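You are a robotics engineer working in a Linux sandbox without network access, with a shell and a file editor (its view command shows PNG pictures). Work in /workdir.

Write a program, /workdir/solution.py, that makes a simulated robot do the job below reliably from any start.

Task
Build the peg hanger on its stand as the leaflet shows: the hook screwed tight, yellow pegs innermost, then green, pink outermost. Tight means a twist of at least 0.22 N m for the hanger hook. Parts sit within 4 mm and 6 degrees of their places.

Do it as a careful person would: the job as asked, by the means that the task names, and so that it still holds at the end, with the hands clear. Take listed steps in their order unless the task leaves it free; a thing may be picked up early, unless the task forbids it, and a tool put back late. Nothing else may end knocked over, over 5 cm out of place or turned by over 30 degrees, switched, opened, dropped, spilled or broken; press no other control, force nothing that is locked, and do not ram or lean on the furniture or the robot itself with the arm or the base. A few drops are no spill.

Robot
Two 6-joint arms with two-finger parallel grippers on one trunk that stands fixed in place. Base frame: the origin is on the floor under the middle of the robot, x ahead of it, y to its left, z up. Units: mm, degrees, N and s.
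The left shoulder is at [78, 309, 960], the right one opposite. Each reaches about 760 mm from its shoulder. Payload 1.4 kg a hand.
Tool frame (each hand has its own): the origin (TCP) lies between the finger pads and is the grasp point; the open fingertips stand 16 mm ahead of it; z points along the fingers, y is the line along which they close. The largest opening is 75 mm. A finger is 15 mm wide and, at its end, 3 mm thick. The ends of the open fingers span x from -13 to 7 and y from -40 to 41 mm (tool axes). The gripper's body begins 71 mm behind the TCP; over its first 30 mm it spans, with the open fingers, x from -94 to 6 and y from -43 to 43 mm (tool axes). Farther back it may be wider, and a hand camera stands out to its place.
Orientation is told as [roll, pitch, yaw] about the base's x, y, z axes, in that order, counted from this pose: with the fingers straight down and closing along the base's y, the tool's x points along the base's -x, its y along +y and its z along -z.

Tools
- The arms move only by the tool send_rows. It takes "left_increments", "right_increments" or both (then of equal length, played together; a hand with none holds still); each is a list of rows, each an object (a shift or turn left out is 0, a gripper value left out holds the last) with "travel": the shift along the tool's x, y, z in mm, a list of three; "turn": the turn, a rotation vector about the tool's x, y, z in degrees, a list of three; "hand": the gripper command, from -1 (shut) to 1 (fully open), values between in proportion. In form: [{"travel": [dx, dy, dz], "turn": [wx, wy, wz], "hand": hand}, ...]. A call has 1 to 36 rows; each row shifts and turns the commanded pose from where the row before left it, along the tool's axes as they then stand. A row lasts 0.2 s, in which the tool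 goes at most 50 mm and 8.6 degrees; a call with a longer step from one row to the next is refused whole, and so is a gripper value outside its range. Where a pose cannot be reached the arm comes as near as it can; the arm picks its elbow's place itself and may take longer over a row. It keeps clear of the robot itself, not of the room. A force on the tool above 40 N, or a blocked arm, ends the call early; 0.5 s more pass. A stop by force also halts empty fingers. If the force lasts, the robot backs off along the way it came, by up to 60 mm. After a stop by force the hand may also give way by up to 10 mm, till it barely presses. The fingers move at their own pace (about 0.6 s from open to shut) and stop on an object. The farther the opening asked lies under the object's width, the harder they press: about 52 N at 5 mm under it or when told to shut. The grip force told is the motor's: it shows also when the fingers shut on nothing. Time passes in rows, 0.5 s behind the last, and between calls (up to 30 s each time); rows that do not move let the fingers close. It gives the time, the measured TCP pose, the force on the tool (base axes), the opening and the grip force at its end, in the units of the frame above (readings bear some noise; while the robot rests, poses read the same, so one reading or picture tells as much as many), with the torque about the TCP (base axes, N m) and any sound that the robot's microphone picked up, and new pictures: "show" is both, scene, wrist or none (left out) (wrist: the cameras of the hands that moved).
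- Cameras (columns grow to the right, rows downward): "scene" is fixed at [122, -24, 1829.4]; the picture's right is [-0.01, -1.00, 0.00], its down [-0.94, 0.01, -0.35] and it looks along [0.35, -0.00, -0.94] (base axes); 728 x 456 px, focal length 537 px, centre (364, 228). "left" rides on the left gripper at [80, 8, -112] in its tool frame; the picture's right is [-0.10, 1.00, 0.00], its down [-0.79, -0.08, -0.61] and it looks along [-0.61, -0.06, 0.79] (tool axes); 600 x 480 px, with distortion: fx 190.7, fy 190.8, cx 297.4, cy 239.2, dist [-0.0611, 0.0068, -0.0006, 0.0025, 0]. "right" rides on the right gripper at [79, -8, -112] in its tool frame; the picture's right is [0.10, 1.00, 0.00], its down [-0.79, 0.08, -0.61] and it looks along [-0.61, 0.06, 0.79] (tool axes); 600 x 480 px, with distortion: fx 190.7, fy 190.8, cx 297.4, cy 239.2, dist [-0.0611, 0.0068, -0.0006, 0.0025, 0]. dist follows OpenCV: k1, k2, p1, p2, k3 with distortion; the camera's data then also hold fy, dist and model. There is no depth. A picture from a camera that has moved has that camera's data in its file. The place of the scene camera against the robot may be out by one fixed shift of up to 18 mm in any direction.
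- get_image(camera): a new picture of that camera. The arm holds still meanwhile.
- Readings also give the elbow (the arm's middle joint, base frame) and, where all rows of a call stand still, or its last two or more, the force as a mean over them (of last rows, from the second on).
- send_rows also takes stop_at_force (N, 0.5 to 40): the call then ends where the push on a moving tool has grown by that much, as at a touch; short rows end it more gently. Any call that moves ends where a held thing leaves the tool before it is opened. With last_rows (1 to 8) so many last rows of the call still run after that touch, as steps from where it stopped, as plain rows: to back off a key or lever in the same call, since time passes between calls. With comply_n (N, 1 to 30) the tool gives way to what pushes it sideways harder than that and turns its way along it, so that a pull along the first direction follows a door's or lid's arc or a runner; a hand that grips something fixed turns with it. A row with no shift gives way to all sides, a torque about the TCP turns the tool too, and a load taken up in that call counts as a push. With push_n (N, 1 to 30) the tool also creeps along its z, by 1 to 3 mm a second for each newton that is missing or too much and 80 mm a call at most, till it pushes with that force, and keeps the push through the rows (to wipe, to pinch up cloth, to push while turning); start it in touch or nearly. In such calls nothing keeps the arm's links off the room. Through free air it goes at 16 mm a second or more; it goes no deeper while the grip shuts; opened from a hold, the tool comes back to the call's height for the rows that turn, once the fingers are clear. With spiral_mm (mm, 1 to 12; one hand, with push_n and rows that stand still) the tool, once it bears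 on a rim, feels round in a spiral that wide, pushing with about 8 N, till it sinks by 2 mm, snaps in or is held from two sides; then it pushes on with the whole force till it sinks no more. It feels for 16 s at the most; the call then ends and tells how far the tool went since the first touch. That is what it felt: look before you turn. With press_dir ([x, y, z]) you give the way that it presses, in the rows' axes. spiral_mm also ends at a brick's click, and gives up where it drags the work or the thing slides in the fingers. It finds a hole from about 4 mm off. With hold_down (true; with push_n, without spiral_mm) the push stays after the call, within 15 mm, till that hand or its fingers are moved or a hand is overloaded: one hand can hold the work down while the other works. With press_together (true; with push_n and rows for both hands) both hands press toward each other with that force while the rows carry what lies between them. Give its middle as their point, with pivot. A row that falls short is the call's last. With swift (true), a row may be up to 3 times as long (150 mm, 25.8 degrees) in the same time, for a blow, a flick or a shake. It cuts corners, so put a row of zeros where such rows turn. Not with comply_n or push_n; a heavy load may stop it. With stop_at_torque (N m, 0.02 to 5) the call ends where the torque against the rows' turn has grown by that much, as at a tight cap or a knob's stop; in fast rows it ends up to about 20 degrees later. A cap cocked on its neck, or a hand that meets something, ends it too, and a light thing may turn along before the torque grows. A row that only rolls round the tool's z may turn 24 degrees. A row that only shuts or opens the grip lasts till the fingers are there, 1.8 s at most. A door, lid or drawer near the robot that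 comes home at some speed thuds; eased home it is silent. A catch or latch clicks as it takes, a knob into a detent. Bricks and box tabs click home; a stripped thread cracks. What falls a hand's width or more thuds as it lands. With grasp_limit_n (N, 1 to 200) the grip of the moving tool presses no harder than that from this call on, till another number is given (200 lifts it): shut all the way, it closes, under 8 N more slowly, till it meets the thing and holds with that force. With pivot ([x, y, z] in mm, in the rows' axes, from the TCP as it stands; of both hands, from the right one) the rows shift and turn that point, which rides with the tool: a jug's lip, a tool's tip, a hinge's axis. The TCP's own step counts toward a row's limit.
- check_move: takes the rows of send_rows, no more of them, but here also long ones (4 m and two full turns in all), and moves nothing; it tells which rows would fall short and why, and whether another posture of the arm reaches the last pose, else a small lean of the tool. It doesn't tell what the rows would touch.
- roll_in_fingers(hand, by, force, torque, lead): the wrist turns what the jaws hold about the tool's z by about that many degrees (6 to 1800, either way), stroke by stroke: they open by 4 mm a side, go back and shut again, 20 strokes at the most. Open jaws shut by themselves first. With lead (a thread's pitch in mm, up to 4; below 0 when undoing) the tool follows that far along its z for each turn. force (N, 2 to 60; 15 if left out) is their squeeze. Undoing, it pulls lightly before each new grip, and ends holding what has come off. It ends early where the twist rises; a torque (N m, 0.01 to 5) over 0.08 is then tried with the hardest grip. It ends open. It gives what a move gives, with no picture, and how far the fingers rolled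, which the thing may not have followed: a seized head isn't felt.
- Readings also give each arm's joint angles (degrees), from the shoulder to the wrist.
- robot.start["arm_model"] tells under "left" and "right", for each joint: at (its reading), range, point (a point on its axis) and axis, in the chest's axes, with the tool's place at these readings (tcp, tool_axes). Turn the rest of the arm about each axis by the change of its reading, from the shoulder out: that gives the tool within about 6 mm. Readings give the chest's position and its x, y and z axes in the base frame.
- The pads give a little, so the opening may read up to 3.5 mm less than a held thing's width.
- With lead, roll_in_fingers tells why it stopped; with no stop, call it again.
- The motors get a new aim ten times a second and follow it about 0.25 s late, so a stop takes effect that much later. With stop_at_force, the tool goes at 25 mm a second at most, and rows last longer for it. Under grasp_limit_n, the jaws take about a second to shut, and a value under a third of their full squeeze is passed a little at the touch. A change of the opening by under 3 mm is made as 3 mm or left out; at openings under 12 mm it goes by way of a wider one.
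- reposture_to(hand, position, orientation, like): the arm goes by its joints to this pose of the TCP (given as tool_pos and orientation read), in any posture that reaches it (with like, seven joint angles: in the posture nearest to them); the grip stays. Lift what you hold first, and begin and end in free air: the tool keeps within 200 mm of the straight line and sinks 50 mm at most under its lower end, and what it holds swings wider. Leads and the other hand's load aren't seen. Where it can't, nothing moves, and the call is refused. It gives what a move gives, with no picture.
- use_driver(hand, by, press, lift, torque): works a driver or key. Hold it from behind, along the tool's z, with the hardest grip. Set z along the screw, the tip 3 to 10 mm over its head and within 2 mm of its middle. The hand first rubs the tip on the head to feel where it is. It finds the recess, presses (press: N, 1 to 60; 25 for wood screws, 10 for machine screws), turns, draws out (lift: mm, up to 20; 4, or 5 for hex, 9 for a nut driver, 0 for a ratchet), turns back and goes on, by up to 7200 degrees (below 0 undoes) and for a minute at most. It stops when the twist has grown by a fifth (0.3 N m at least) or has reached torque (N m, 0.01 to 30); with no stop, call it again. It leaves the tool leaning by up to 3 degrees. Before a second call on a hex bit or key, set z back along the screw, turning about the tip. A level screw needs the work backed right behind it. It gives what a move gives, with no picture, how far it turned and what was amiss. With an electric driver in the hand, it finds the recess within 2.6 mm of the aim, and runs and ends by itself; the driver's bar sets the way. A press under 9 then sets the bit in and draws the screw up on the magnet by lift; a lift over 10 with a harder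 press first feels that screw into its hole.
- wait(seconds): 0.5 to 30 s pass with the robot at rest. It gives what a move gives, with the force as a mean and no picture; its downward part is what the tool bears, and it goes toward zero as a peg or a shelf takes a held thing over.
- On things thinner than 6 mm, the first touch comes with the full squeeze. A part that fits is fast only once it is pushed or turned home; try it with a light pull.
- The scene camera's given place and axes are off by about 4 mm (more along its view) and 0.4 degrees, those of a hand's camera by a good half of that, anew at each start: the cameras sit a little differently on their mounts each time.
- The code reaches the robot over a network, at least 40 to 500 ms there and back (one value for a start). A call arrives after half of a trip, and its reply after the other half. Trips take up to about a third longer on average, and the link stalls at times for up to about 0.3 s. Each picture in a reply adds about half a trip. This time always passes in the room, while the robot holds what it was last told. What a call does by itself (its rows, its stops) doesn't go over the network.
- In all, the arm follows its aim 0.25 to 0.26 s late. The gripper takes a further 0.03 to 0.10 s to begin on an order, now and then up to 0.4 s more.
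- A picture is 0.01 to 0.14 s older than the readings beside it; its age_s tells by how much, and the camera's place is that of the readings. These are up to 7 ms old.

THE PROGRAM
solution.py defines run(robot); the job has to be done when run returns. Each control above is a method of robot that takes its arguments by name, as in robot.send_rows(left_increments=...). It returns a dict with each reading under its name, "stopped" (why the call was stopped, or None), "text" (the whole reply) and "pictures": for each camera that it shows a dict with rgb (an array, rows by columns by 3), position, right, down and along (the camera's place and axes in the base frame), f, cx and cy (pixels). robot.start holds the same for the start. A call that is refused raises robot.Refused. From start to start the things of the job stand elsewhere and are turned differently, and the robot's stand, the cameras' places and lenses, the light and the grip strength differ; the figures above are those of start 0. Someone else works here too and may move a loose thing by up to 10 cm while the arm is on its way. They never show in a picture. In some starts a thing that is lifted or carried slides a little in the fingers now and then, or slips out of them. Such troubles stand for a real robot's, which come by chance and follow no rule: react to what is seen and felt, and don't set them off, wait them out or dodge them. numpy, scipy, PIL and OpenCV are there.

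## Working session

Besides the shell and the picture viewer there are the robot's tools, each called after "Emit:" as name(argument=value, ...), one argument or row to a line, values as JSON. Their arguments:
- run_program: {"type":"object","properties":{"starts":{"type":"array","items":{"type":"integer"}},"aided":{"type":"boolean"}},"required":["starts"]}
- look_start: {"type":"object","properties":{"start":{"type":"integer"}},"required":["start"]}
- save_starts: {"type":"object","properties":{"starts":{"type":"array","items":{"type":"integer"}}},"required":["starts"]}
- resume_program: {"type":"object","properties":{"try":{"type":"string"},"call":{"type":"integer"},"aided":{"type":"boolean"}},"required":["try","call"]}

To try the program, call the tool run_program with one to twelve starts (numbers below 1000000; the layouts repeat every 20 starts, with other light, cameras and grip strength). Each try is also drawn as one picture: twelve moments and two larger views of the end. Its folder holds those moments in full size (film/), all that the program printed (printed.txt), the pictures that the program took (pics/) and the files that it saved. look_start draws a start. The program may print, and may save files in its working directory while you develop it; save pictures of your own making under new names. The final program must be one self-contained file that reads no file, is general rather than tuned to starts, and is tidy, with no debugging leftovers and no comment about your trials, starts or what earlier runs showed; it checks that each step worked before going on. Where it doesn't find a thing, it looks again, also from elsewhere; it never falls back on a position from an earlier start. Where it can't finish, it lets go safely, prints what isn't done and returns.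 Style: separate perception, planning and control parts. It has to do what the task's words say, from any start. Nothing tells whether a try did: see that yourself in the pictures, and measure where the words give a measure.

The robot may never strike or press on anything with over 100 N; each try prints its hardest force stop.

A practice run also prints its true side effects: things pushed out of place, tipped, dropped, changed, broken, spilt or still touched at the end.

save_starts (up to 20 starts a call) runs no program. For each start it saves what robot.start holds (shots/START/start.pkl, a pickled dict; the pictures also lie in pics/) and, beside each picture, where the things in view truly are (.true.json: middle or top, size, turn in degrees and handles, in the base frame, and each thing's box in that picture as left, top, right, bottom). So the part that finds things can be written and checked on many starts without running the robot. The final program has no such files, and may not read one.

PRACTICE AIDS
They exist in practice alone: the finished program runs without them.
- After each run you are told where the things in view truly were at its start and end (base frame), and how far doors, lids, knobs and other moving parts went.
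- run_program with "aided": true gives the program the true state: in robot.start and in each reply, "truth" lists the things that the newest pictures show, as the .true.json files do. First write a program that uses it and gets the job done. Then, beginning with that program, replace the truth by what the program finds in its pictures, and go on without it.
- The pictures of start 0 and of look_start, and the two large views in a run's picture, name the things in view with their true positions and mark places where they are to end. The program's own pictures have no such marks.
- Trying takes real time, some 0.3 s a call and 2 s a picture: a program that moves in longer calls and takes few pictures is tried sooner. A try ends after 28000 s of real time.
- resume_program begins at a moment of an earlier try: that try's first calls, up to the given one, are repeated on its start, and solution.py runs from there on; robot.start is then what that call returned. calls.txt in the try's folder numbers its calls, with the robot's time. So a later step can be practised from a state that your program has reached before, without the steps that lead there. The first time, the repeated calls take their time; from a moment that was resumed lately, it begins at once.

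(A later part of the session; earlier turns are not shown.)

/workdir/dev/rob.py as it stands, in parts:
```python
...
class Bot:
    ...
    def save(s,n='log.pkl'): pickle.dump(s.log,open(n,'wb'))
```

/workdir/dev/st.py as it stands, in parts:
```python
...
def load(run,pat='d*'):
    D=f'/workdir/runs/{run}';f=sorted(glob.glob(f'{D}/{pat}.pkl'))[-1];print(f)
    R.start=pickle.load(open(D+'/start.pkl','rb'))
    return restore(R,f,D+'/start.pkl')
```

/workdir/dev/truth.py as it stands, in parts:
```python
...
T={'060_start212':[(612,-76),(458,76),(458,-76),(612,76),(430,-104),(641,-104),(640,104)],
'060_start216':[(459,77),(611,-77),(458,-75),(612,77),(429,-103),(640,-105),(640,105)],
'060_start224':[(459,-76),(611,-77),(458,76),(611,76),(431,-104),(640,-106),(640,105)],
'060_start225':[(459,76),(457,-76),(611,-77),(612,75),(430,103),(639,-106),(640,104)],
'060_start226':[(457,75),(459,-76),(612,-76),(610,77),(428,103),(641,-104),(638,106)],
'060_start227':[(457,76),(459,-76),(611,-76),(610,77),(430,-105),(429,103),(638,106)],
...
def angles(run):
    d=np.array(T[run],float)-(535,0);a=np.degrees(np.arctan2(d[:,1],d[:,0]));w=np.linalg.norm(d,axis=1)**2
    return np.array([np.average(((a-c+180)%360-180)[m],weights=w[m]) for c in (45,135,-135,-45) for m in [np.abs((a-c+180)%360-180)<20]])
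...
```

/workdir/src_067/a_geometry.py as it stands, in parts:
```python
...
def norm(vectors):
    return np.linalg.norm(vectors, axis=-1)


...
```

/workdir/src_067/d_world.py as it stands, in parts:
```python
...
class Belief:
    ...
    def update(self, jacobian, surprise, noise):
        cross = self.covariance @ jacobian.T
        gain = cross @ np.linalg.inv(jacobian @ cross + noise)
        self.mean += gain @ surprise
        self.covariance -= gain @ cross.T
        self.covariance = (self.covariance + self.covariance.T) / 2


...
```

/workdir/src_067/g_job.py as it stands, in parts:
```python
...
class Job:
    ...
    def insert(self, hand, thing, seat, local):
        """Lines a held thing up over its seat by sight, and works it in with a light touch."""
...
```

```bash
cd /workdir; for d in runs/068_*; do echo "$d: $(cat $d/printed.txt | tr '\n' '|' | cut -c1-300)"; done; cat >> dev/truth.py <<'E'
T.update({'068_start260':[(459,76),(458,-75),(611,-78),(612,76),(430,105),(638,-106),(640,104)],
'068_start261':[(612,-77),(459,76),(459,-76),(613,77),(431,-104),(640,-106),(641,105)],
'068_start262':[(459,77),(611,-76),(459,-76),(612,76),(430,-103),(641,-105),(641,105)],
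'068_start263':[(457,-76),(610,-78),(461,78),(611,76),(433,107),(638,-106),(639,104)],
'068_start264':[(458,-75),(611,-77),(458,76),(612,75),(430,-103),(639,-106),(641,103)],
'068_start265':[(457,75),(612,-77),(458,-76),(610,77),(640,-105),(428,103),(638,106)],
'068_start266':[(458,-75),(459,77),(610,-76),(612,77),(638,-106),(429,-103),(640,104)],
'068_start267':[(458,77),(459,-77),(610,-77),(611,77),(430,-105),(637,-106),(639,105)],
'068_start268':[(613,-75),(459,78),(458,-76),(612,76),(431,107),(641,-103),(639,105)],
'068_start269':[(459,-77),(458,75),(611,-77),(611,77),(431,-107),(640,-105),(639,105)],
'068_start270':[(611,-75),(458,-76),(458,76),(612,76),(430,-104),(639,-104),(640,105)],
'068_start279':[(458,77),(610,-77),(459,-76),(611,76),(430,-104),(637,-105),(640,106)]})
E
python3 - <<'E'
import sys;sys.path.insert(0,'dev')
import truth,numpy as np
A=[]
for r,p in truth.T.items():
    if r[:3]!='068':continue
    d=np.array(p,float)-(535,0);R=np.where(np.linalg.norm(d,axis=1)>130,148,108)[:,None]
    e=np.linalg.norm(d-np.sign(d)*R/2**.5,axis=1)
    a=truth.angles(r);A.append(a)
    print(r,'worst listed %.1f'%e.max(),'worst by angle at r=148 %.1f'%(np.abs(a).max()*148*np.pi/180),a.round(2))
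A=np.array(A);print(A.mean(0).round(2),A.std(0).round(2),A.mean(1).std().round(2))
E
cat dev/ends.py; python3 dev/ends.py 068; tail -5 runs/068_start263/calls.txt | cut -c1-300; ls runs/068_start263
```

```text
runs/068_start260: 
runs/068_start261: 
runs/068_start262: 
runs/068_start263: 
runs/068_start264: 
runs/068_start265: 
runs/068_start266: 
runs/068_start267: 
runs/068_start268: 
runs/068_start269: 
runs/068_start270: 
runs/068_start279: 
068_start260 worst listed 2.1 worst by angle at r=148 2.1 [-0.31  0.   -0.75 -0.79]
068_start261 worst listed 1.8 worst by angle at r=148 0.8 [-0.31  0.    0.   -0.18]
068_start262 worst listed 1.7 worst by angle at r=148 1.0 [-0.31 -0.37 -0.36  0.18]
068_start263 worst listed 3.5 worst by angle at r=148 3.7 [ 0.   -1.42 -0.74 -0.93]
068_start264 worst listed 2.1 worst by angle at r=148 2.1 [-0.8   0.37 -0.62 -0.49]
068_start265 worst listed 2.9 worst by angle at r=148 2.8 [ 0.8   1.1  -0.37  0.  ]
068_start266 worst listed 2.1 worst by angle at r=148 2.1 [-0.18 -0.37 -0.8  -0.67]
068_start267 worst listed 3.0 worst by angle at r=148 2.5 [ 0.31  0.    0.13 -0.98]
068_start268 worst listed 2.4 worst by angle at r=148 2.4 [ 0.05 -0.79 -0.37  0.93]
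068_start269 worst listed 2.4 worst by angle at r=148 1.9 [ 0.31  0.75  0.66 -0.13]
068_start270 worst listed 1.4 worst by angle at r=148 1.0 [-0.13  0.37 -0.31  0.13]
068_start279 worst listed 2.7 worst by angle at r=148 2.1 [ 0.18  0.   -0.18 -0.8 ]
[-0.03 -0.03 -0.31 -0.31] [0.39 0.64 0.41 0.55] 0.33
"""tiles the last hand picture of each try of a run"""
import sys,glob,cv2,numpy as np
from PIL import Image
ims=[]
for D in sorted(glob.glob(f'/workdir/runs/{sys.argv[1]}_*')):
    f=sorted(glob.glob(D+'/pics/*.png')+glob.glob(D+'/pics/*.jpg'),key=lambda f:int(f.split('/')[-1].split('_')[0]))[int(sys.argv[2]) if len(sys.argv)>2 else -2]
    im=np.array(Image.open(f).convert('RGB'))[::-1,::-1][170:450,100:500].copy();cv2.putText(im,D.split('start')[-1],(3,14),0,.5,(255,0,0),1);ims.append(im)
W=np.zeros((280*((len(ims)+3)//4),1600,3),np.uint8)
for i,m in enumerate(ims):W[i//4*280:i//4*280+m.shape[0],i%4*400:i%4*400+m.shape[1]]=m
Image.fromarray(W).save('/workdir/v/a.png')
969 2596.1 s get_image
970 2603.1 s send_rows
971 2603.2 s get_image
972 2612.8 s send_rows
973 2612.8 s get_image
calls.txt
film
film.png
pics
printed.txt
solution.py
```

View /workdir/v/a.png

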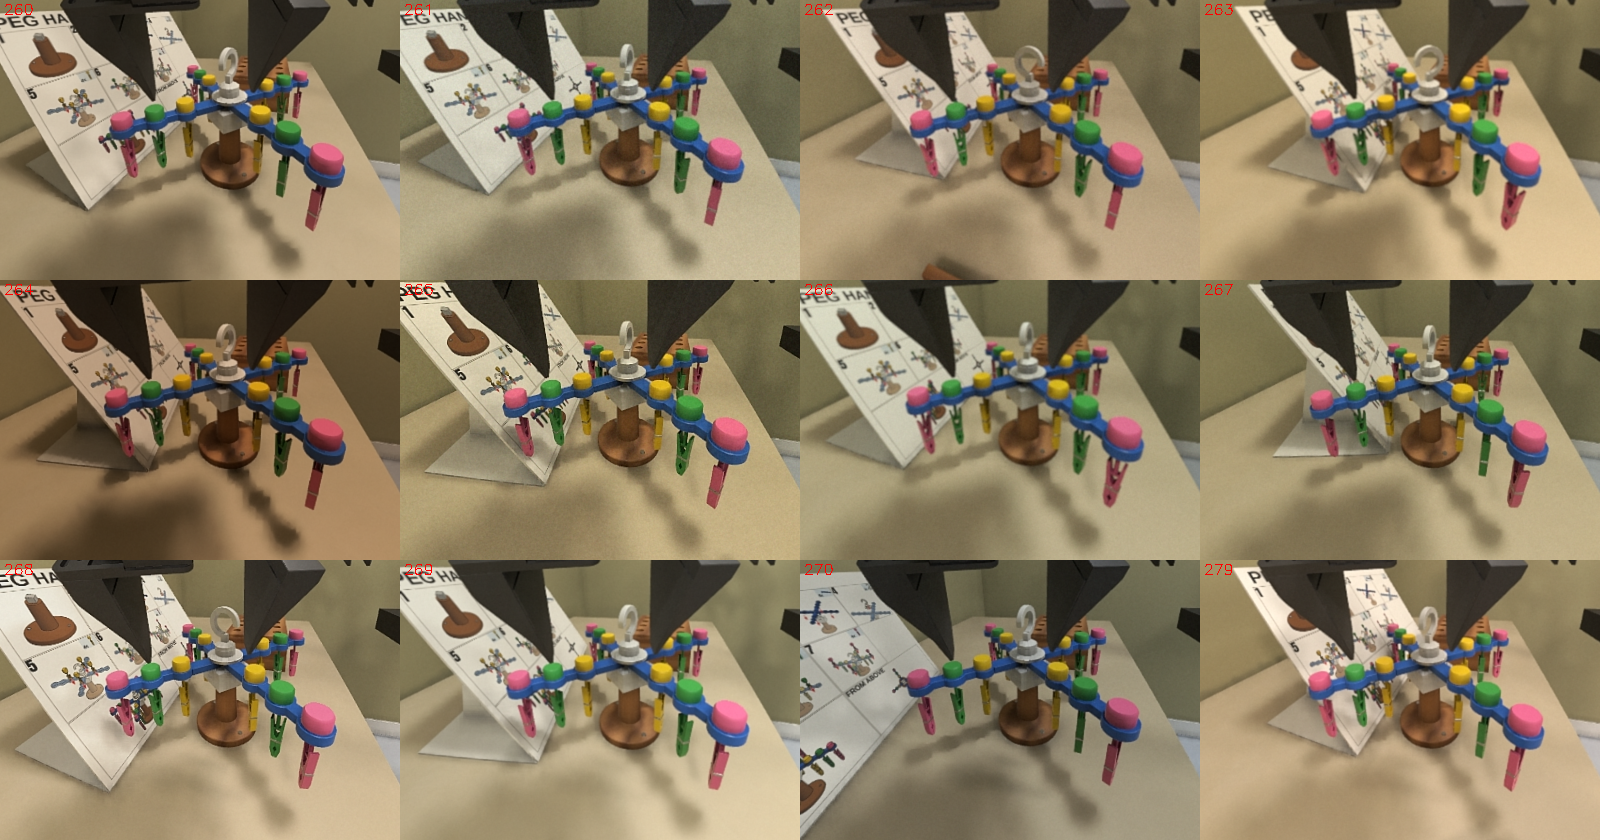

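```bash
cd /workdir; for d in runs/068_*; do echo "$d calls $(wc -l < $d/calls.txt) scene pictures at: $(ls $d/pics | grep scene | grep -v json | cut -d_ -f1 | sort -n | tr '\n' ' ')"; done; ls runs/068_start262/pics | head -12; head -c 600 runs/068_start262/pics/$(ls runs/068_start262/pics | grep json | sed -n 20p); cut -d' ' -f4 runs/068_start26*/calls.txt | sort | uniq -c
```

```text
runs/068_start260 calls 754 scene pictures at: 000 001 008 819 
runs/068_start261 calls 762 scene pictures at: 000 001 008 829 
runs/068_start262 calls 877 scene pictures at: 000 001 009 032 871 879 882 885 888 891 894 897 913 922 925 928 944 
runs/068_start263 calls 973 scene pictures at: 000 001 009 904 914 917 920 923 926 929 932 935 938 956 966 969 972 975 978 981 984 1003 1012 1015 1018 1021 1024 1042 
runs/068_start264 calls 766 scene pictures at: 000 001 009 802 811 814 832 
runs/068_start265 calls 776 scene pictures at: 000 001 009 845 
runs/068_start266 calls 793 scene pictures at: 000 001 008 861 
runs/068_start267 calls 832 scene pictures at: 000 001 009 866 875 878 881 899 
runs/068_start268 calls 747 scene pictures at: 000 001 009 815 
runs/068_start269 calls 858 scene pictures at: 000 001 008 884 893 896 899 902 905 908 927 
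runs/068_start270 calls 829 scene pictures at: 000 001 009 898 
runs/068_start279 calls 816 scene pictures at: 000 001 009 884 
000_left.json
000_left.png
000_right.json
000_right.png
000_scene.json
000_scene.png
001_scene.json
001_scene.png
009_scene.json
009_scene.png
012_right.json
012_right.png
{"position": [606.9, 307.5, 814.7], "right": [0.6283, 0.7761, 0.0545], "down": [-0.1405, 0.0444, 0.9891], "along": [0.7652, -0.629, 0.1369], "f": 190.7, "cx": 297.4, "cy": 239.2, "fy": 190.8, "dist": [-0.0611, 0.0068, -0.0006, 0.0025, 0], "model": "radial", "age_s": 0.114}   2767 get_image
     31 reposture_to
   5340 send_rows
```

```bash
cd /workdir; cat > /tmp/t13.py <<'E'
import glob,json,numpy as np,itertools
for D in sorted(glob.glob('/workdir/runs/068_*')):
    fs=sorted(glob.glob(D+'/pics/*.json'),key=lambda f:int(f.split('/')[-1].split('_')[0]));seq=[]
    for f in fs[3:]:
        n,c=f.split('/')[-1][:-5].split('_')
        if c=='scene':seq.append(('S',n));continue
        d=json.load(open(f));R=np.array([d['right'],d['down'],d['along']]).T
        s=1 if c=='left' else -1
        M=np.array([[-.1*s,1,0],[-.79,-.08*s,-.61],[-.61,-.06*s,.79]]).T
        p=np.array(d['position'])-R@M.T@np.array([80,8*s,-112])
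        if np.hypot(p[0]-535,p[1])<150 and p[2]>838:z='H'
        elif abs(p[0]-510)<90 and abs(p[1]+300)<110:z='R'
        elif p[2]>890:z='.'
        else:z='T'
        seq.append((c[0]+z,n))
    print(D[-3:],' '.join(f'{k}{len(list(g))}' for k,g in itertools.groupby(seq,key=lambda x:x[0])))
E
python3 /tmp/t13.py; python3 - <<'E'
from PIL import Image
import numpy as np
a=[np.array(Image.open(f'/workdir/runs/068_start262/pics/{n}_scene.png').convert('RGB')) for n in('009','032')]
Image.fromarray(np.hstack(a)).save('/workdir/v/b.png')
E
```

```text
260 S2 r.1 rR1 r.1 l.3 lH2 lT4 lH6 lT4 lH5 lT4 lH5 lT6 rT4 rH5 lT6 rT4 rH7 lH2 lT5 lH47 lR4 lH9 rR4 rH6 rR4 rH6 rR4 rH6 lR6 lH6 rR4 rH6 rR4 rH7 rR4 rH6 lR3 l.4 lT1 l.1 rR5 r.6 rR4 rH6 rR4 r.4 rT1 r.1 rH2 lH2 S1
261 S2 r.1 rR1 r.1 l.3 lH2 lT5 lH7 lT5 lH6 lT4 lH5 lT6 rT4 rH7 lT6 rT4 rH7 lH2 lT6 lH42 lR5 lH6 rR4 rH6 rR4 rH6 rR4 rH6 lR5 lH7 rR4 rH6 rR4 rH6 rR4 rH6 lR4 l.1 lH5 l.1 rR4 r.4 rT1 r.1 rR4 rH6 rR5 r.5 rT1 r.1 rH2 lH2 S1
262 S2 r.1 rR1 r.1 l.3 S1 rR1 lH2 lT5 lH8 lT5 lH5 lT5 lH5 lT6 rT4 rH5 lT6 rT4 rH7 lH2 lT5 lH50 lR4 lH6 rR3 rH7 rR4 rH6 rR5 rH6 lR4 lH7 rR4 rH6 rR3 rH6 rR4 rH6 lR5 lH7 l.1 rR4 r.2 rH3 r.1 rR5 rH1 r.1 rH3 r.1 rR3 r.4 rT1 r.1 rH2 lH2 S1 r.1 rH2 S1 rH1 S1 rH1 S1 rH1 S1 rH1 S1 rH1 S1 rH1 S1 r.1 rH2 lH2 S1 r.1 rH3 S1 rH1 S1 rH1 S1 r.1 rH2 lH2 S1
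263 S2 r.1 rR1 r.1 l.3 lH2 lT15 lH4 lT2 lH1 lT4 lH6 lT4 lH5 lT6 rT4 rH5 lT6 rT4 rH7 lH2 lT7 rH2 lH2 rT4 rH6 lH38 lR6 lH6 rR4 rH6 rR4 rH6 rR4 rH6 lR3 lH7 rR4 rH6 rR4 rH7 rR5 rH6 lR4 l.5 lT1 l.1 rR4 rH7 rR4 r.5 rT1 r.1 rR4 r.4 rT1 r.1 rH2 lH2 S1 l.1 lT3 S1 lT1 S1 lT1 S1 lT1 S1 lT1 S1 lT1 S1 lT1 S1 lT1 S1 lT1 S1 l.1 rH2 lH2 S1 l.1 lT3 S1 lT1 S1 lT1 S1 lT1 S1 lT1 S1 lT1 S1 lT1 S1 l.1 rH2 lH2 S1 l.1 lT3 S1 lT1 S1 lT1 S1 lT1 S1 lT1 S1 l.1 rH2 lH2 S1
264 S2 r.1 rR1 r.1 l.3 lH2 lT4 lH6 lT10 lH5 lT4 lH5 lT6 rT4 rH5 lT6 rT4 rH8 lH2 lT4 lH39 lR4 lH7 rR4 rH6 rR4 rH6 rR4 rH6 lR3 lH6 rR4 rH6 rR4 rH6 rR4 rH6 lR4 l.4 lT1 l.1 rR4 r.4 rT1 r.1 rR4 rH6 rR4 r.4 rT1 r.1 rH2 lH2 S1 l.1 lT3 S1 lT1 S1 l.1 rH2 lH2 S1
265 S2 r.1 rR1 r.1 l.3 lH2 lT5 lH8 lT4 lH5 lT4 lH5 lT6 rT4 rH5 lT6 rT4 rH8 lH2 lT4 lH49 lR4 lH6 rR4 rH6 rR4 rH6 rR4 rH6 lR5 lH6 rR4 rH7 rR4 rH6 rR4 rH6 lR6 lH6 l.1 rR4 r.7 rR4 rH7 rR4 r.5 rT1 r.1 rH2 lH2 S1
266 S2 r.1 rR1 r.1 l.3 lH2 lT4 lH8 lT4 lH6 lT4 lH7 lT6 rT4 rH6 lT6 rT4 rH7 lH2 lT4 lH51 lR4 lH6 rR4 rH7 rR5 rH6 rR4 rH6 lR4 lH7 rR4 rH7 rR4 rH6 rR4 rH6 lR5 l.4 lT1 l.1 rR4 r.2 rH2 rT1 r.1 rR4 rH7 rR4 r.4 rT1 r.1 rH2 lH2 S1
267 S2 r.1 rR1 r.1 l.3 lH2 lT5 lH8 lT10 lH5 lT4 lH5 lT6 rT4 rH6 lT6 rT4 rH7 lH2 lT4 lH43 l.1 lR3 lH6 rR6 rH7 rR4 rH6 rR4 rH7 lR4 lH6 rR5 rH7 rR4 rH6 rR4 rH6 l.1 lR3 lH6 rR4 rH6 rR4 rH2 r.4 rH2 r.1 rR4 r.4 rT1 r.1 rH2 lH2 S1 lH4 S1 lH1 S1 lH1 S1 lH1 rH2 lH2 S1
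268 S2 r.1 rR1 r.1 l.3 lH2 lT4 lH5 lT4 lH5 lT4 lH6 lT6 rT5 rH7 lT6 rT4 rH7 lH2 lT4 lH43 lR5 lH6 rR4 rH7 rR4 rH7 rR4 rH6 lR5 lH6 rR4 rH6 rR4 rH6 rR4 rH6 lR4 l.4 lT1 l.1 rR4 r.4 rT1 r.1 rR4 rH6 rR4 r.4 rT1 r.1 rH2 lH2 S1
269 S2 r.1 rR1 r.1 l.3 lH2 lT6 lH6 lT10 lH5 lT4 lH5 lT6 rT5 rH7 lT7 rT4 rH8 lH2 lT4 lH49 lR4 lH7 rR4 rH6 rR6 rH7 rR4 rH6 lR4 lH7 rR5 rH6 rR4 rH6 rR4 rH6 lR4 l.4 lT1 l.1 rR5 rH1 r.4 rH1 rR5 rH6 rR6 rH6 r.1 rH2 lH2 S1 l.2 lT2 S1 lT1 S1 lT1 S1 lT1 S1 lT1 S1 lT1 S1 l.1 rH2 lH2 S1
270 S2 r.1 rR1 r.1 l.3 lH2 lT4 lH6 lT4 lH6 lT4 lH5 lT6 rT6 rH5 lT6 rT5 rH1 rT7 rH8 lH2 lT5 lH53 lR4 lH7 rR4 rH6 rR4 rH8 rR4 rH6 lR4 lH7 rR4 rH6 rR4 rH7 rR4 rH8 lR5 lH5 l.1 rR4 rH6 rR4 r.5 rT1 r.1 rR4 r.4 rT1 r.1 rH2 lH2 S1
279 S2 r.1 rR1 r.1 l.3 lH2 lT5 lH12 lT4 lH5 lT4 lH6 lT8 rT4 rH5 lT6 rT4 rH7 lH2 lT4 lH51 lR6 lH6 rR4 rH7 rR4 rH6 rR4 rH6 lR5 lH8 rR4 rH6 rR4 rH6 rR4 rH7 lR4 l.5 lT1 l.1 rR4 r.4 rH2 r.1 rR4 rH2 r.2 rT1 r.1 rR4 r.5 rT1 r.1 rH2 lH2 S1
```

View /workdir/v/b.png

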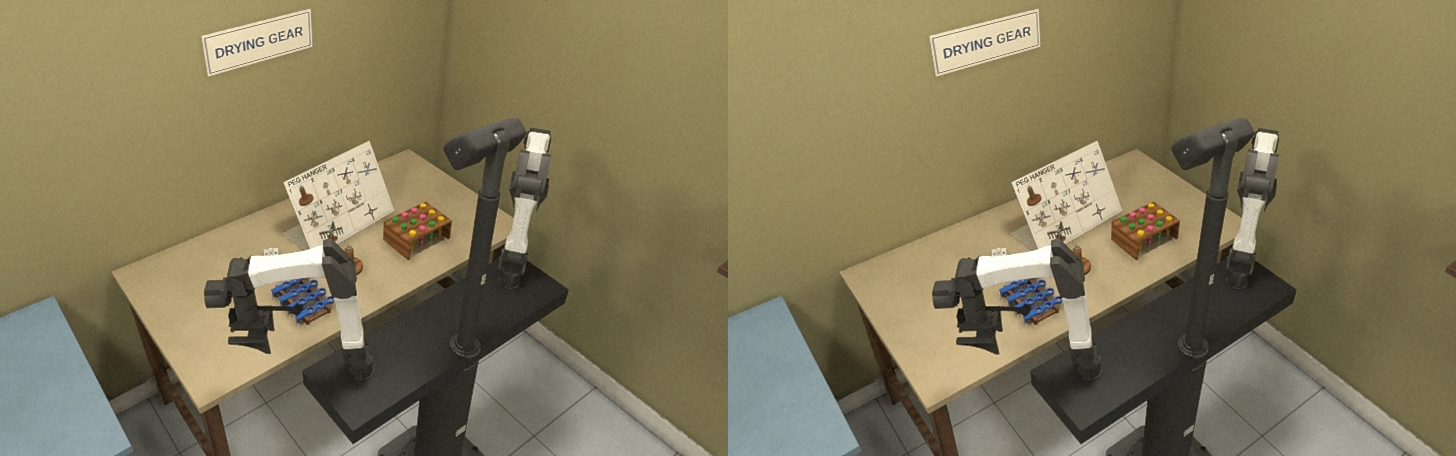

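```bash
cd /workdir; cat > /tmp/t14.py <<'E'
import glob,sys,cv2,numpy as np
from PIL import Image
def sheet(run,idx,out,cols=6):
    fs=sorted(glob.glob(f'/workdir/runs/{run}/pics/*.png'),key=lambda f:int(f.split('/')[-1].split('_')[0]))[3:];ims=[]
    for i in idx:
        im=np.array(Image.open(fs[i]).convert('RGB'))[::-1,::-1][140:400,150:450].copy();cv2.putText(im,fs[i].split('/')[-1][:-4],(3,14),0,.5,(255,0,0),1);ims.append(im)
    W=np.zeros((260*((len(ims)+cols-1)//cols),300*cols,3),np.uint8)
    for i,m in enumerate(ims):W[i//cols*260:i//cols*260+m.shape[0],i%cols*300:i%cols*300+m.shape[1]]=m
    Image.fromarray(W).save(out)
sheet('068_start263',list(range(10,32))+list(range(81,95)),'/workdir/v/a.png')
sheet('068_start270',range(56,80),'/workdir/v/b.png')
E
python3 /tmp/t14.py
```

```text
(no output)
```

View /workdir/v/a.png

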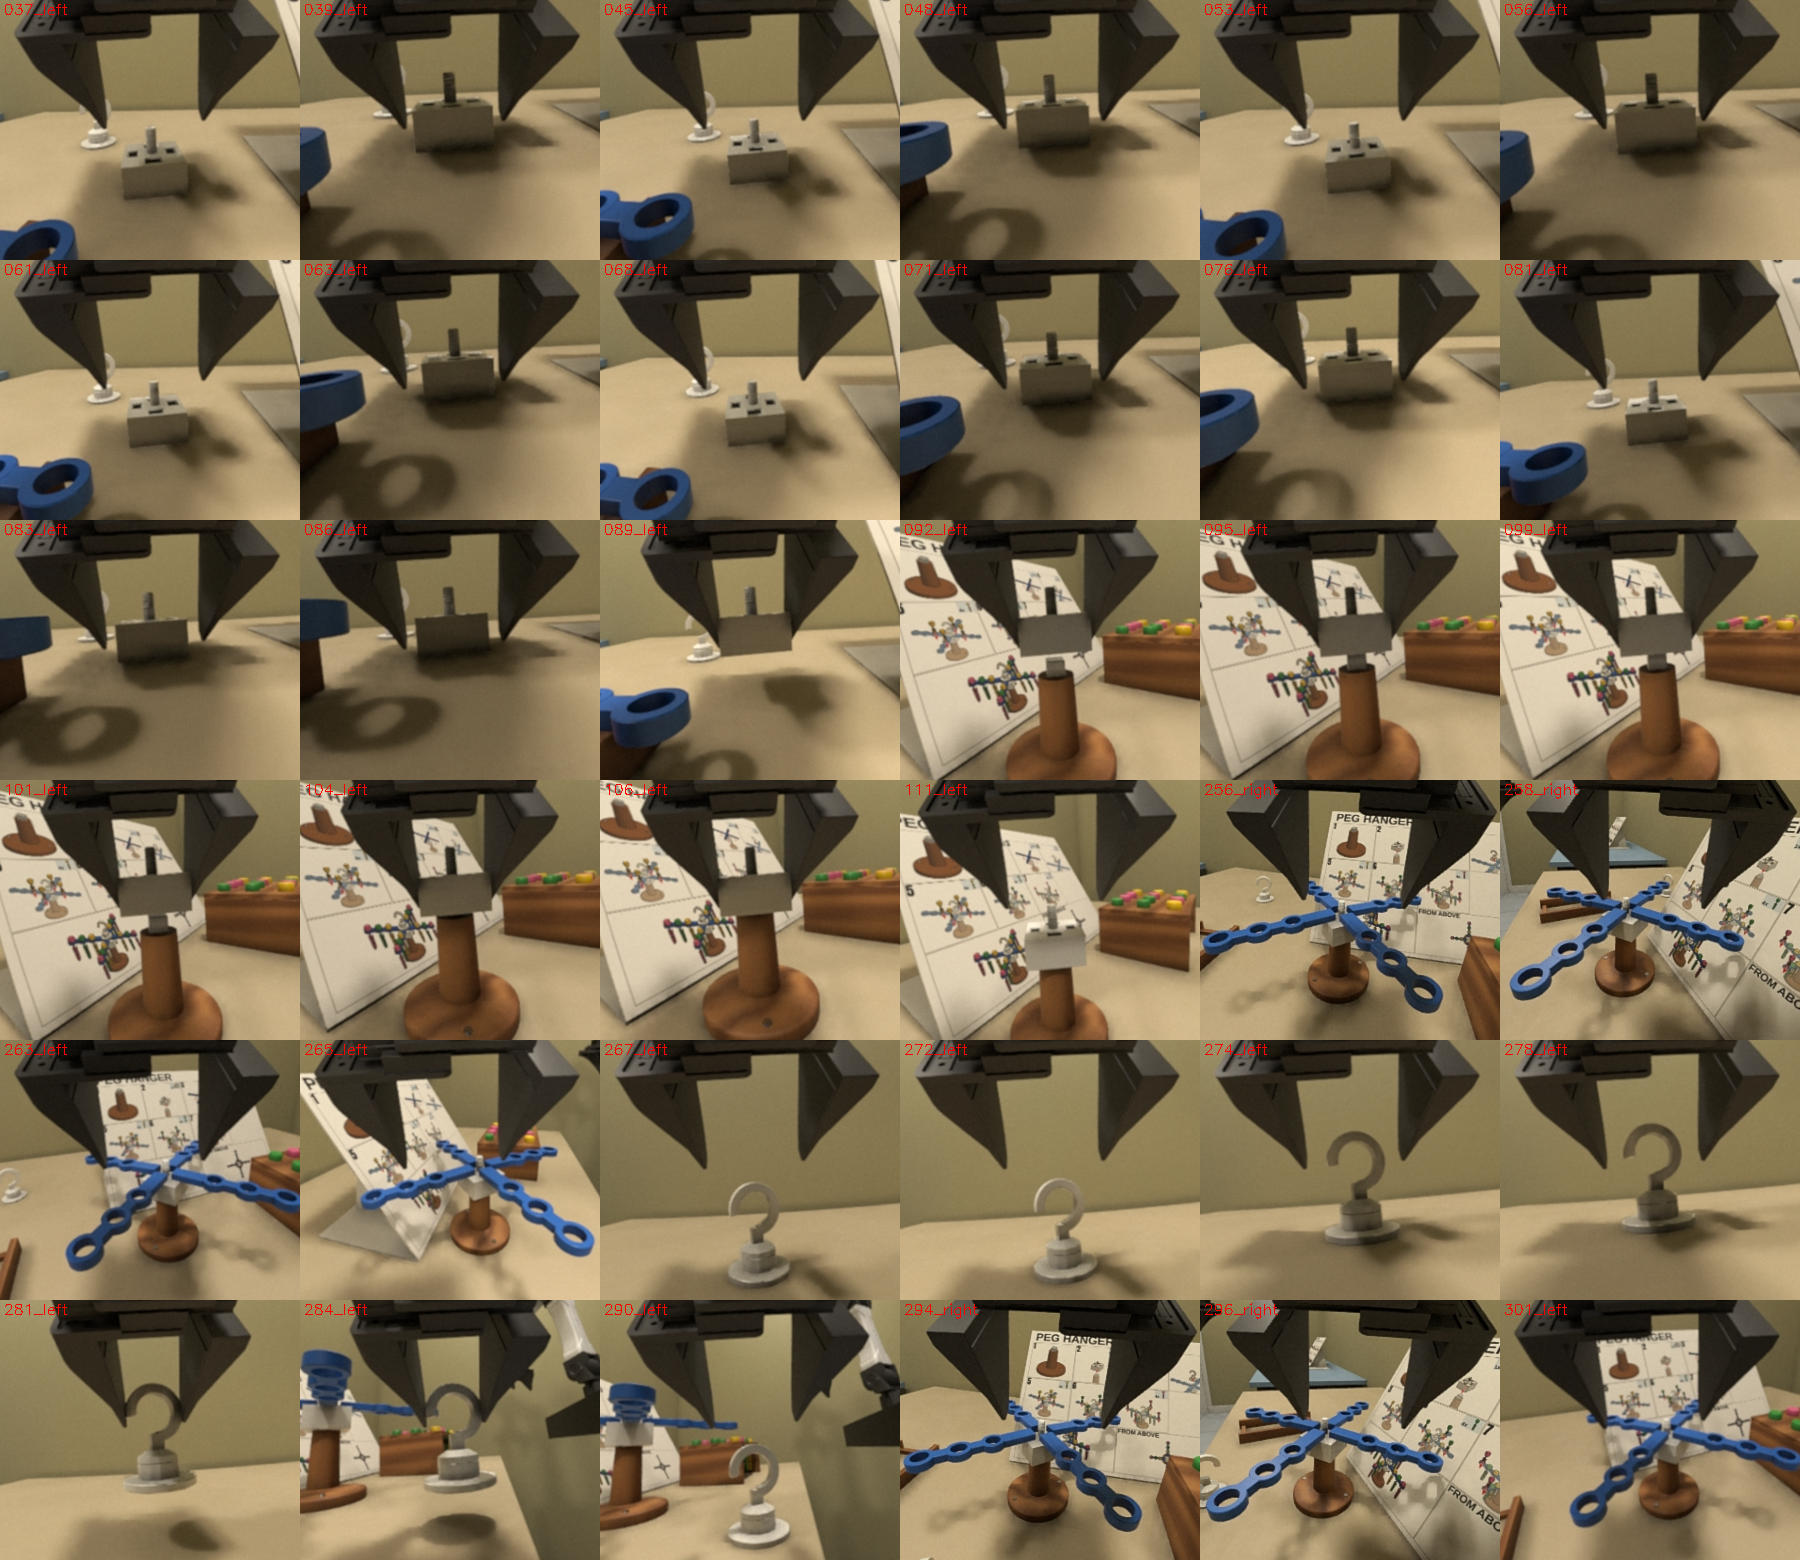

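View /workdir/v/b.png

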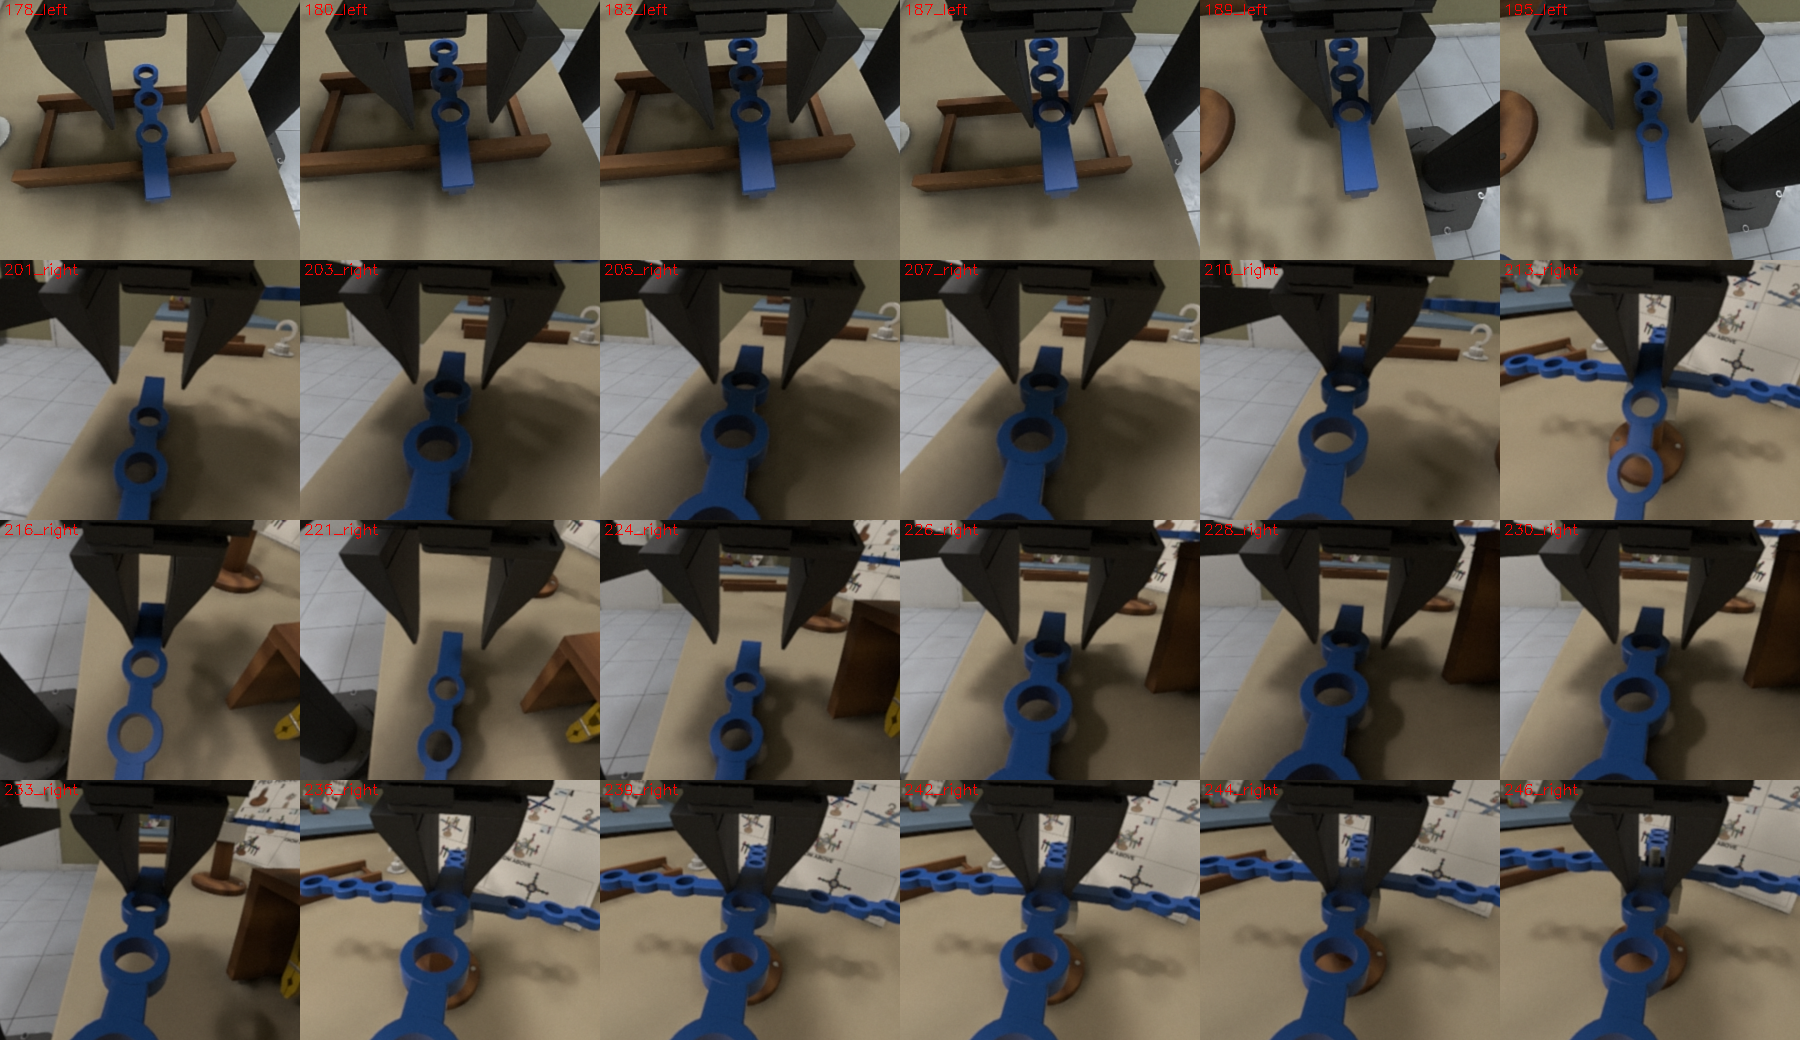

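Emit:
save_starts(
  starts=[263],
)

```text
shots/263: start.pkl, pics/000_scene.true.json, pics/000_right.true.json, pics/000_left.true.json
```

```bash
cd /workdir; sed -n 20,100p runs/068_start263/calls.txt | tr '\n' ';'; sed -n 1,28p dev/hooks.py; cat src/f_control.py
```

```text
20 67.0 s send_rows;21 67.1 s get_image;22 71.1 s send_rows;23 71.1 s get_image;24 77.8 s send_rows;25 77.9 s get_image;26 82.8 s send_rows;27 82.9 s get_image;28 84.9 s send_rows;29 88.3 s send_rows;30 91.2 s send_rows;31 91.3 s get_image;32 96.1 s send_rows;33 96.2 s get_image;34 98.2 s send_rows;35 101.8 s send_rows;36 104.7 s send_rows;37 104.8 s get_image;38 109.6 s send_rows;39 109.7 s get_image;40 111.7 s send_rows;41 115.1 s send_rows;42 118.0 s send_rows;43 118.1 s get_image;44 122.9 s send_rows;45 123.0 s get_image;46 125.0 s send_rows;47 128.4 s send_rows;48 131.3 s send_rows;49 131.4 s get_image;50 136.2 s send_rows;51 136.3 s get_image;52 139.6 s send_rows;53 142.6 s send_rows;54 145.6 s send_rows;55 145.7 s get_image;56 147.8 s send_rows;57 151.4 s send_rows;58 154.6 s send_rows;59 154.6 s get_image;60 159.5 s send_rows;61 159.6 s get_image;62 162.9 s send_rows;63 163.0 s get_image;64 165.1 s send_rows;65 168.3 s send_rows;66 168.4 s get_image;67 175.6 s send_rows;68 175.7 s get_image;69 179.1 s send_rows;70 182.1 s send_rows;71 182.2 s get_image;72 185.4 s send_rows;73 188.4 s send_rows;74 188.5 s get_image;75 191.7 s send_rows;76 191.8 s get_image;77 195.4 s send_rows;78 195.4 s get_image;79 198.4 s send_rows;80 198.5 s get_image;81 200.5 s send_rows;82 202.5 s send_rows;83 206.1 s send_rows;84 206.2 s get_image;85 212.4 s send_rows;86 212.5 s get_image;87 216.9 s send_rows;88 217.0 s get_image;89 220.6 s send_rows;90 220.7 s get_image;91 223.0 s send_rows;92 226.4 s send_rows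;93 226.5 s get_image;94 235.5 s send_rows;95 235.6 s get_image;96 239.0 s send_rows;97 239.1 s get_image;98 242.7 s send_rows;99 242.8 s get_image;100 246.5 s send_rows;"""development logging"""
import lib,time,pickle,traceback
from lib import *
T0=time.time();F=open('log.txt','w');J=None;N=[0];buf=[];CALLS=[0,0.]
def log(*a):
    if a and a[0]=="SETBACK" and not isinstance(a[1],Setback):a=a+(traceback.format_exc(),)
    if buf:print('   see',' | '.join(buf),file=F);buf.clear()
    if a:print(f'[{CALLS[1]:.0f}]',*[f'{x:.2f}' if isinstance(x,(float,np.floating)) else x for x in a],file=F,flush=True)
def trace(view,thing,fit,place,expected):
    if fit:d=between(place,fit.pose);s=d+fit.pull;buf.append(f'{thing.part.name} {fit.quality:.2f}/{fit.seen:.1f}/{fit.evidence:.0f} {norm(d[:3]):.1f} X{s@np.linalg.solve(expected+fit.covariance,s):.0f}')
    else:buf.append(thing.part.name+' -')
def show(view,things):
    W=J.world
    if not hasattr(view,'n'):
        log();N[0]+=1;view.n=N[0];view.shown=set();view.png=cv2.imencode('.png',np.clip(view.image,0,255).astype(np.uint8))[1];buf.insert(0,f'#{N[0]}')
    view.shown|=set(things);view.pose=W.camera(view)[0]
    pickle.dump(dict(camera=view.camera,jpg=view.png,pose=view.pose,told=view.told,focal=view.focal,middle=view.middle,dist=view.distortion,things=[(t.part.name,t.colour,W.pose(t),bool(t.holder),t in view.shown) for t in W.known()],tools={k:(l.tool()[0],l.opening) for k,l in W.limbs.items()}),open(f'v{view.n:03d}.pkl','wb'))
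_measure,_search=World.measure,Job.search
def measure(self,view,thing,*a):
    if not hasattr(view,'n'):show(view,[])
    r=_measure(self,view,thing,*a);show(view,[thing]);return r
def search(self,view,*a,**k):
    if not hasattr(view,'n'):show(view,[])
    before=set(self.world.known());_search(self,view,*a,**k);show(view,self.world.known())
    for t in set(self.world.known())-before:
        if self.surveyed:P=self.world.pose(t);log('FOUND',t,P[:3,3],P[2,:3],yawof(P),'seat' if t.seat else '')
World.measure,Job.search=measure,search
KNOWN=("time","left_","right_","chest","left joints allow","right joints allow")


# ======================================================================================
# Control
# ======================================================================================

class Setback(Exception):
    """A step did not work; the job looks again and tries anew."""


class Resistance(Setback):
    """A turn has met with the torque at which it was to stop."""


class Ruin(Setback):
    """Something has gone wrong that the job cannot mend."""


class Hand:
    """Drives one soft arm.  Its joints stick, so fine moves carry a small tremor that dies away."""
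    STIFFNESS = np.array([80, 80, 80, 10, 10, 10]) * RAD
    FRICTION = np.array([0.25, 0.2, 0.25, 0.42, 0.55, 0.38])
    FRICTION_PER_LOAD = np.array([0, 0.09, 0.06, 0.25, 0.2, 0])
    TREMOR_SIGNS = np.array([1, 1, -1, -1, -1, 1])

    def __init__(self, robot, world, side):
        self.robot, self.world, self.side = robot, world, side
        self.limb = world.limbs[side]
        self.linkage = self.limb.linkage
        self.aim, self.target = told_pose(robot.start, side), self.limb.joints
        self.reply, self.refuge, self.misses, self.adrift = robot.start, None, np.zeros((0, 6)), True

    def take(self, reply):
        """Notes the readings.  A stop is a setback, unless the arm was only held up when it had arrived."""
        self.reply = reply
        NOTE(self, reply)
        for side, limb in self.world.limbs.items():
            limb.note(limb.linkage.backward(told_pose(reply, side)))
            limb.opening = reply[side + "_gripper_width"]
        if reply["stopped"]:
            self.aim, self.adrift = told_pose(reply, self.side), True
            if "blocked" not in reply["stopped"] or np.abs(self.limb.joints - self.target).max() > 1.5:
                self.target = self.limb.joints
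                raise (Resistance if "torque grew" in reply["stopped"] else Setback)(reply["stopped"])
        if "out of reach" in reply["text"]:
            self.anchor()
            raise Setback("the arm fell short")

    def anchor(self):
        """Makes the robot's commanded pose known: the rows only add to it, and a stop sets it adrift.

        Close to its own body the robot may refuse this; it is then done before the next sweep.
        """
        self.aim, self.target, self.adrift = told_pose(self.reply, self.side), self.limb.joints, False
        try:
            self.take(self.robot.reposture_to(hand=self.side, position=self.reply[self.side + "_tool_pos"],
                                              orientation=self.reply[self.side + "_orientation"],
                                              like=self.reply[self.side + "_joint angles"]))
        except self.robot.Refused:
            self.adrift = True

    def send(self, path, opening=None, **options):
        """Commands these joint angles, one after the other."""
        rows = []
        for joints in path:
            limits = self.linkage.limits
            goal = self.linkage.forward(np.clip(joints, limits[:, 0] + (1, 1, -3, 1, 1, 1), limits[:, 1] - 1))
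            goal = shifted(goal, self.trim(goal[:3, 3]))
            start, twist = self.aim, between(self.aim, goal)
            count = int(max(norm(twist[:3]) / 48, norm(twist[3:]) / 8.3)) + 1
            for share in np.arange(1, count + 1) / count:
                ahead = nudge(start, share * twist)
                step = between(np.eye(4), inverse(self.aim) @ ahead)
                rows.append({"travel": step[:3].tolist(), "turn": step[3:].tolist()})
                self.aim = ahead
        if opening is not None:
            rows[0]["hand"] = 2 * opening / FULL_OPENING - 1
        for first in range(0, len(rows), 36):
            self.take(self.robot.send_rows(**{self.side + "_increments": rows[first:first + 36]}, **options))
            if self.reply["stopped"]:
                break

    def trembling(self, path, calming=10, strength=1.6):
        """The path with a tremor on it, which fades while the arm stays at its end."""
        sizes = np.r_[np.full(len(path), strength), np.linspace(strength, 0.55, calming), 0]
        path = list(path) + [path[-1]] * (calming + 1)
        tremor = self.TREMOR_SIGNS * (self.FRICTION + self.FRICTION_PER_LOAD * np.abs(self.limb.gravity(self.target)))
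        return [joints + tremor * size * (-1) ** row for row, (joints, size) in enumerate(zip(path, sizes))]

    def tool(self):
        return self.limb.tool()[0]

    def lag(self):
        """The shift by which the tool stays behind its target."""
        return between(self.tool(), self.limb.chain(self.target)[0])[:3]

    def sweep(self, waypoints, opening=None):
        """A quick move through free air that ends slowly."""
        if self.adrift:
            self.anchor()
        path = spaced(self.linkage, [self.target] + waypoints, 30, 7)
        quick, slow = path[:-1], spaced(self.linkage, ([self.target] + path)[-2:], 6, 2)
        self.target = waypoints[-1]
        self.send(quick + self.trembling(slow, 7), opening)
        miss = self.correct()
        if norm(miss[:3]) > 15 or norm(miss[3:]) > 3:
            self.misses, self.adrift = self.misses[1:], True
            raise Setback("the arm did not get there")

    def correct(self):
        """At rest in free air: gives the twist that is missing to the target, and allows for it from now on."""
        tool = self.linkage.forward(self.limb.joints)
        miss, trim = between(tool, self.linkage.forward(self.target)), self.trim(tool[:3, 3])
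        LOG("  miss", self.side, miss, trim, self.target)
        self.misses = np.vstack([np.r_[tool[:3, 3], np.clip(miss[:3] + trim, -8, 8)], self.misses])
        return miss

    def trim(self, position):
        """The shift of the command that makes up for the misses noted lately near this position."""
        weights = 0.75 ** np.arange(len(self.misses)) * np.exp(-0.5 * (norm(self.misses[:, :3] - position) / 70) ** 2)
        return weights @ self.misses[:, 3:] / (weights.sum() + 0.9)

    def line(self, goal, step, wobble):
        start = self.limb.chain(self.target)[0]
        twist = between(start, goal)
        count = int(1.3 * max(norm(twist[:3]), 2 * norm(twist[3:])) / step) + 1
        tools = [shifted(nudge(start, twist * np.sin(row / count * np.pi / 2)), wobble * np.sqrt(row / count) * rot(50 * row * Z) @ X)
                 for row in range(1, count)]
        return [self.limb.joints_for(tool) for tool in tools + [goal]]

    def glide(self, goal, step=4.0, force=0.0, calming=10, wobble=0.0, **options):
        """A straight move that ends slowly; it may spiral round its line and may end pressing down with a force."""
        path = self.line(goal, step, wobble)
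        if self.linkage.room(path[-1]) < min(-1, self.linkage.room(self.target) - 1):
            raise Setback("the arm does not reach that far")
        self.target = path[-1]
        self.send(self.trembling(path + [self.pressing(self.target, force)] * bool(force), calming), **options)

    def turn(self, centre, angle, force, stop_at_torque=None):
        """Swings the tool round an upright axis while it presses down; with no torque to stop at, it trembles."""
        start, count = self.limb.chain(self.target)[0], int(abs(angle) / 3) + 1
        path = [self.limb.joints_for(swung(start, centre, angle * (row + 1) / count)) for row in range(count)]
        self.target, path = path[-1], [self.pressing(joints, force) for joints in path]
        if stop_at_torque:
            self.send(path, stop_at_torque=stop_at_torque)
        else:
            self.send(self.trembling(path, 7))

    def pressing(self, joints, force):
        """The command, a little past these angles, at which the tool bears down with this force."""
        return joints - self.linkage.jacobian(joints)[2] * force / RAD / 1000 / self.STIFFNESS

    def settle(self, goal, across, upright, point=None, tries=3):
        """Brings the tool, or a point that it carries, to rest at the goal in free air."""
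        point = goal[:3, 3] if point is None else point
        for _ in range(tries):
            self.glide(goal, 8)
            miss = carried(point - goal[:3, 3]) @ self.correct()
            if norm(miss[:2]) < across and abs(miss[2]) < upright:
                return

    def withdraw(self):
        """Goes straight back to where the hand was last in free air."""
        self.glide(self.limb.chain(self.linkage.within(self.refuge, 1))[0], 7, calming=3)
        self.refuge = None

    def relax(self):
        """Takes all load off the arm where it stands."""
        self.target = self.limb.joints
        self.send(self.trembling([self.target], 4, 0.9))

    def fingers(self, opening, **options):
        self.send([self.target] * 5, opening, **options)

    def grasp(self, width):
        """Shuts the fingers and tells whether they hold something so wide."""
        self.fingers(0)
        LOG("shut", self.limb.opening, width)
        return -4 < self.limb.opening - width < 2.5

    def view(self):
        return self.world.view(self.side, self.robot.get_image(camera=self.side)["pictures"][self.side])


def LOG(*arguments):
    pass


def NOTE(*arguments):
    pass
```

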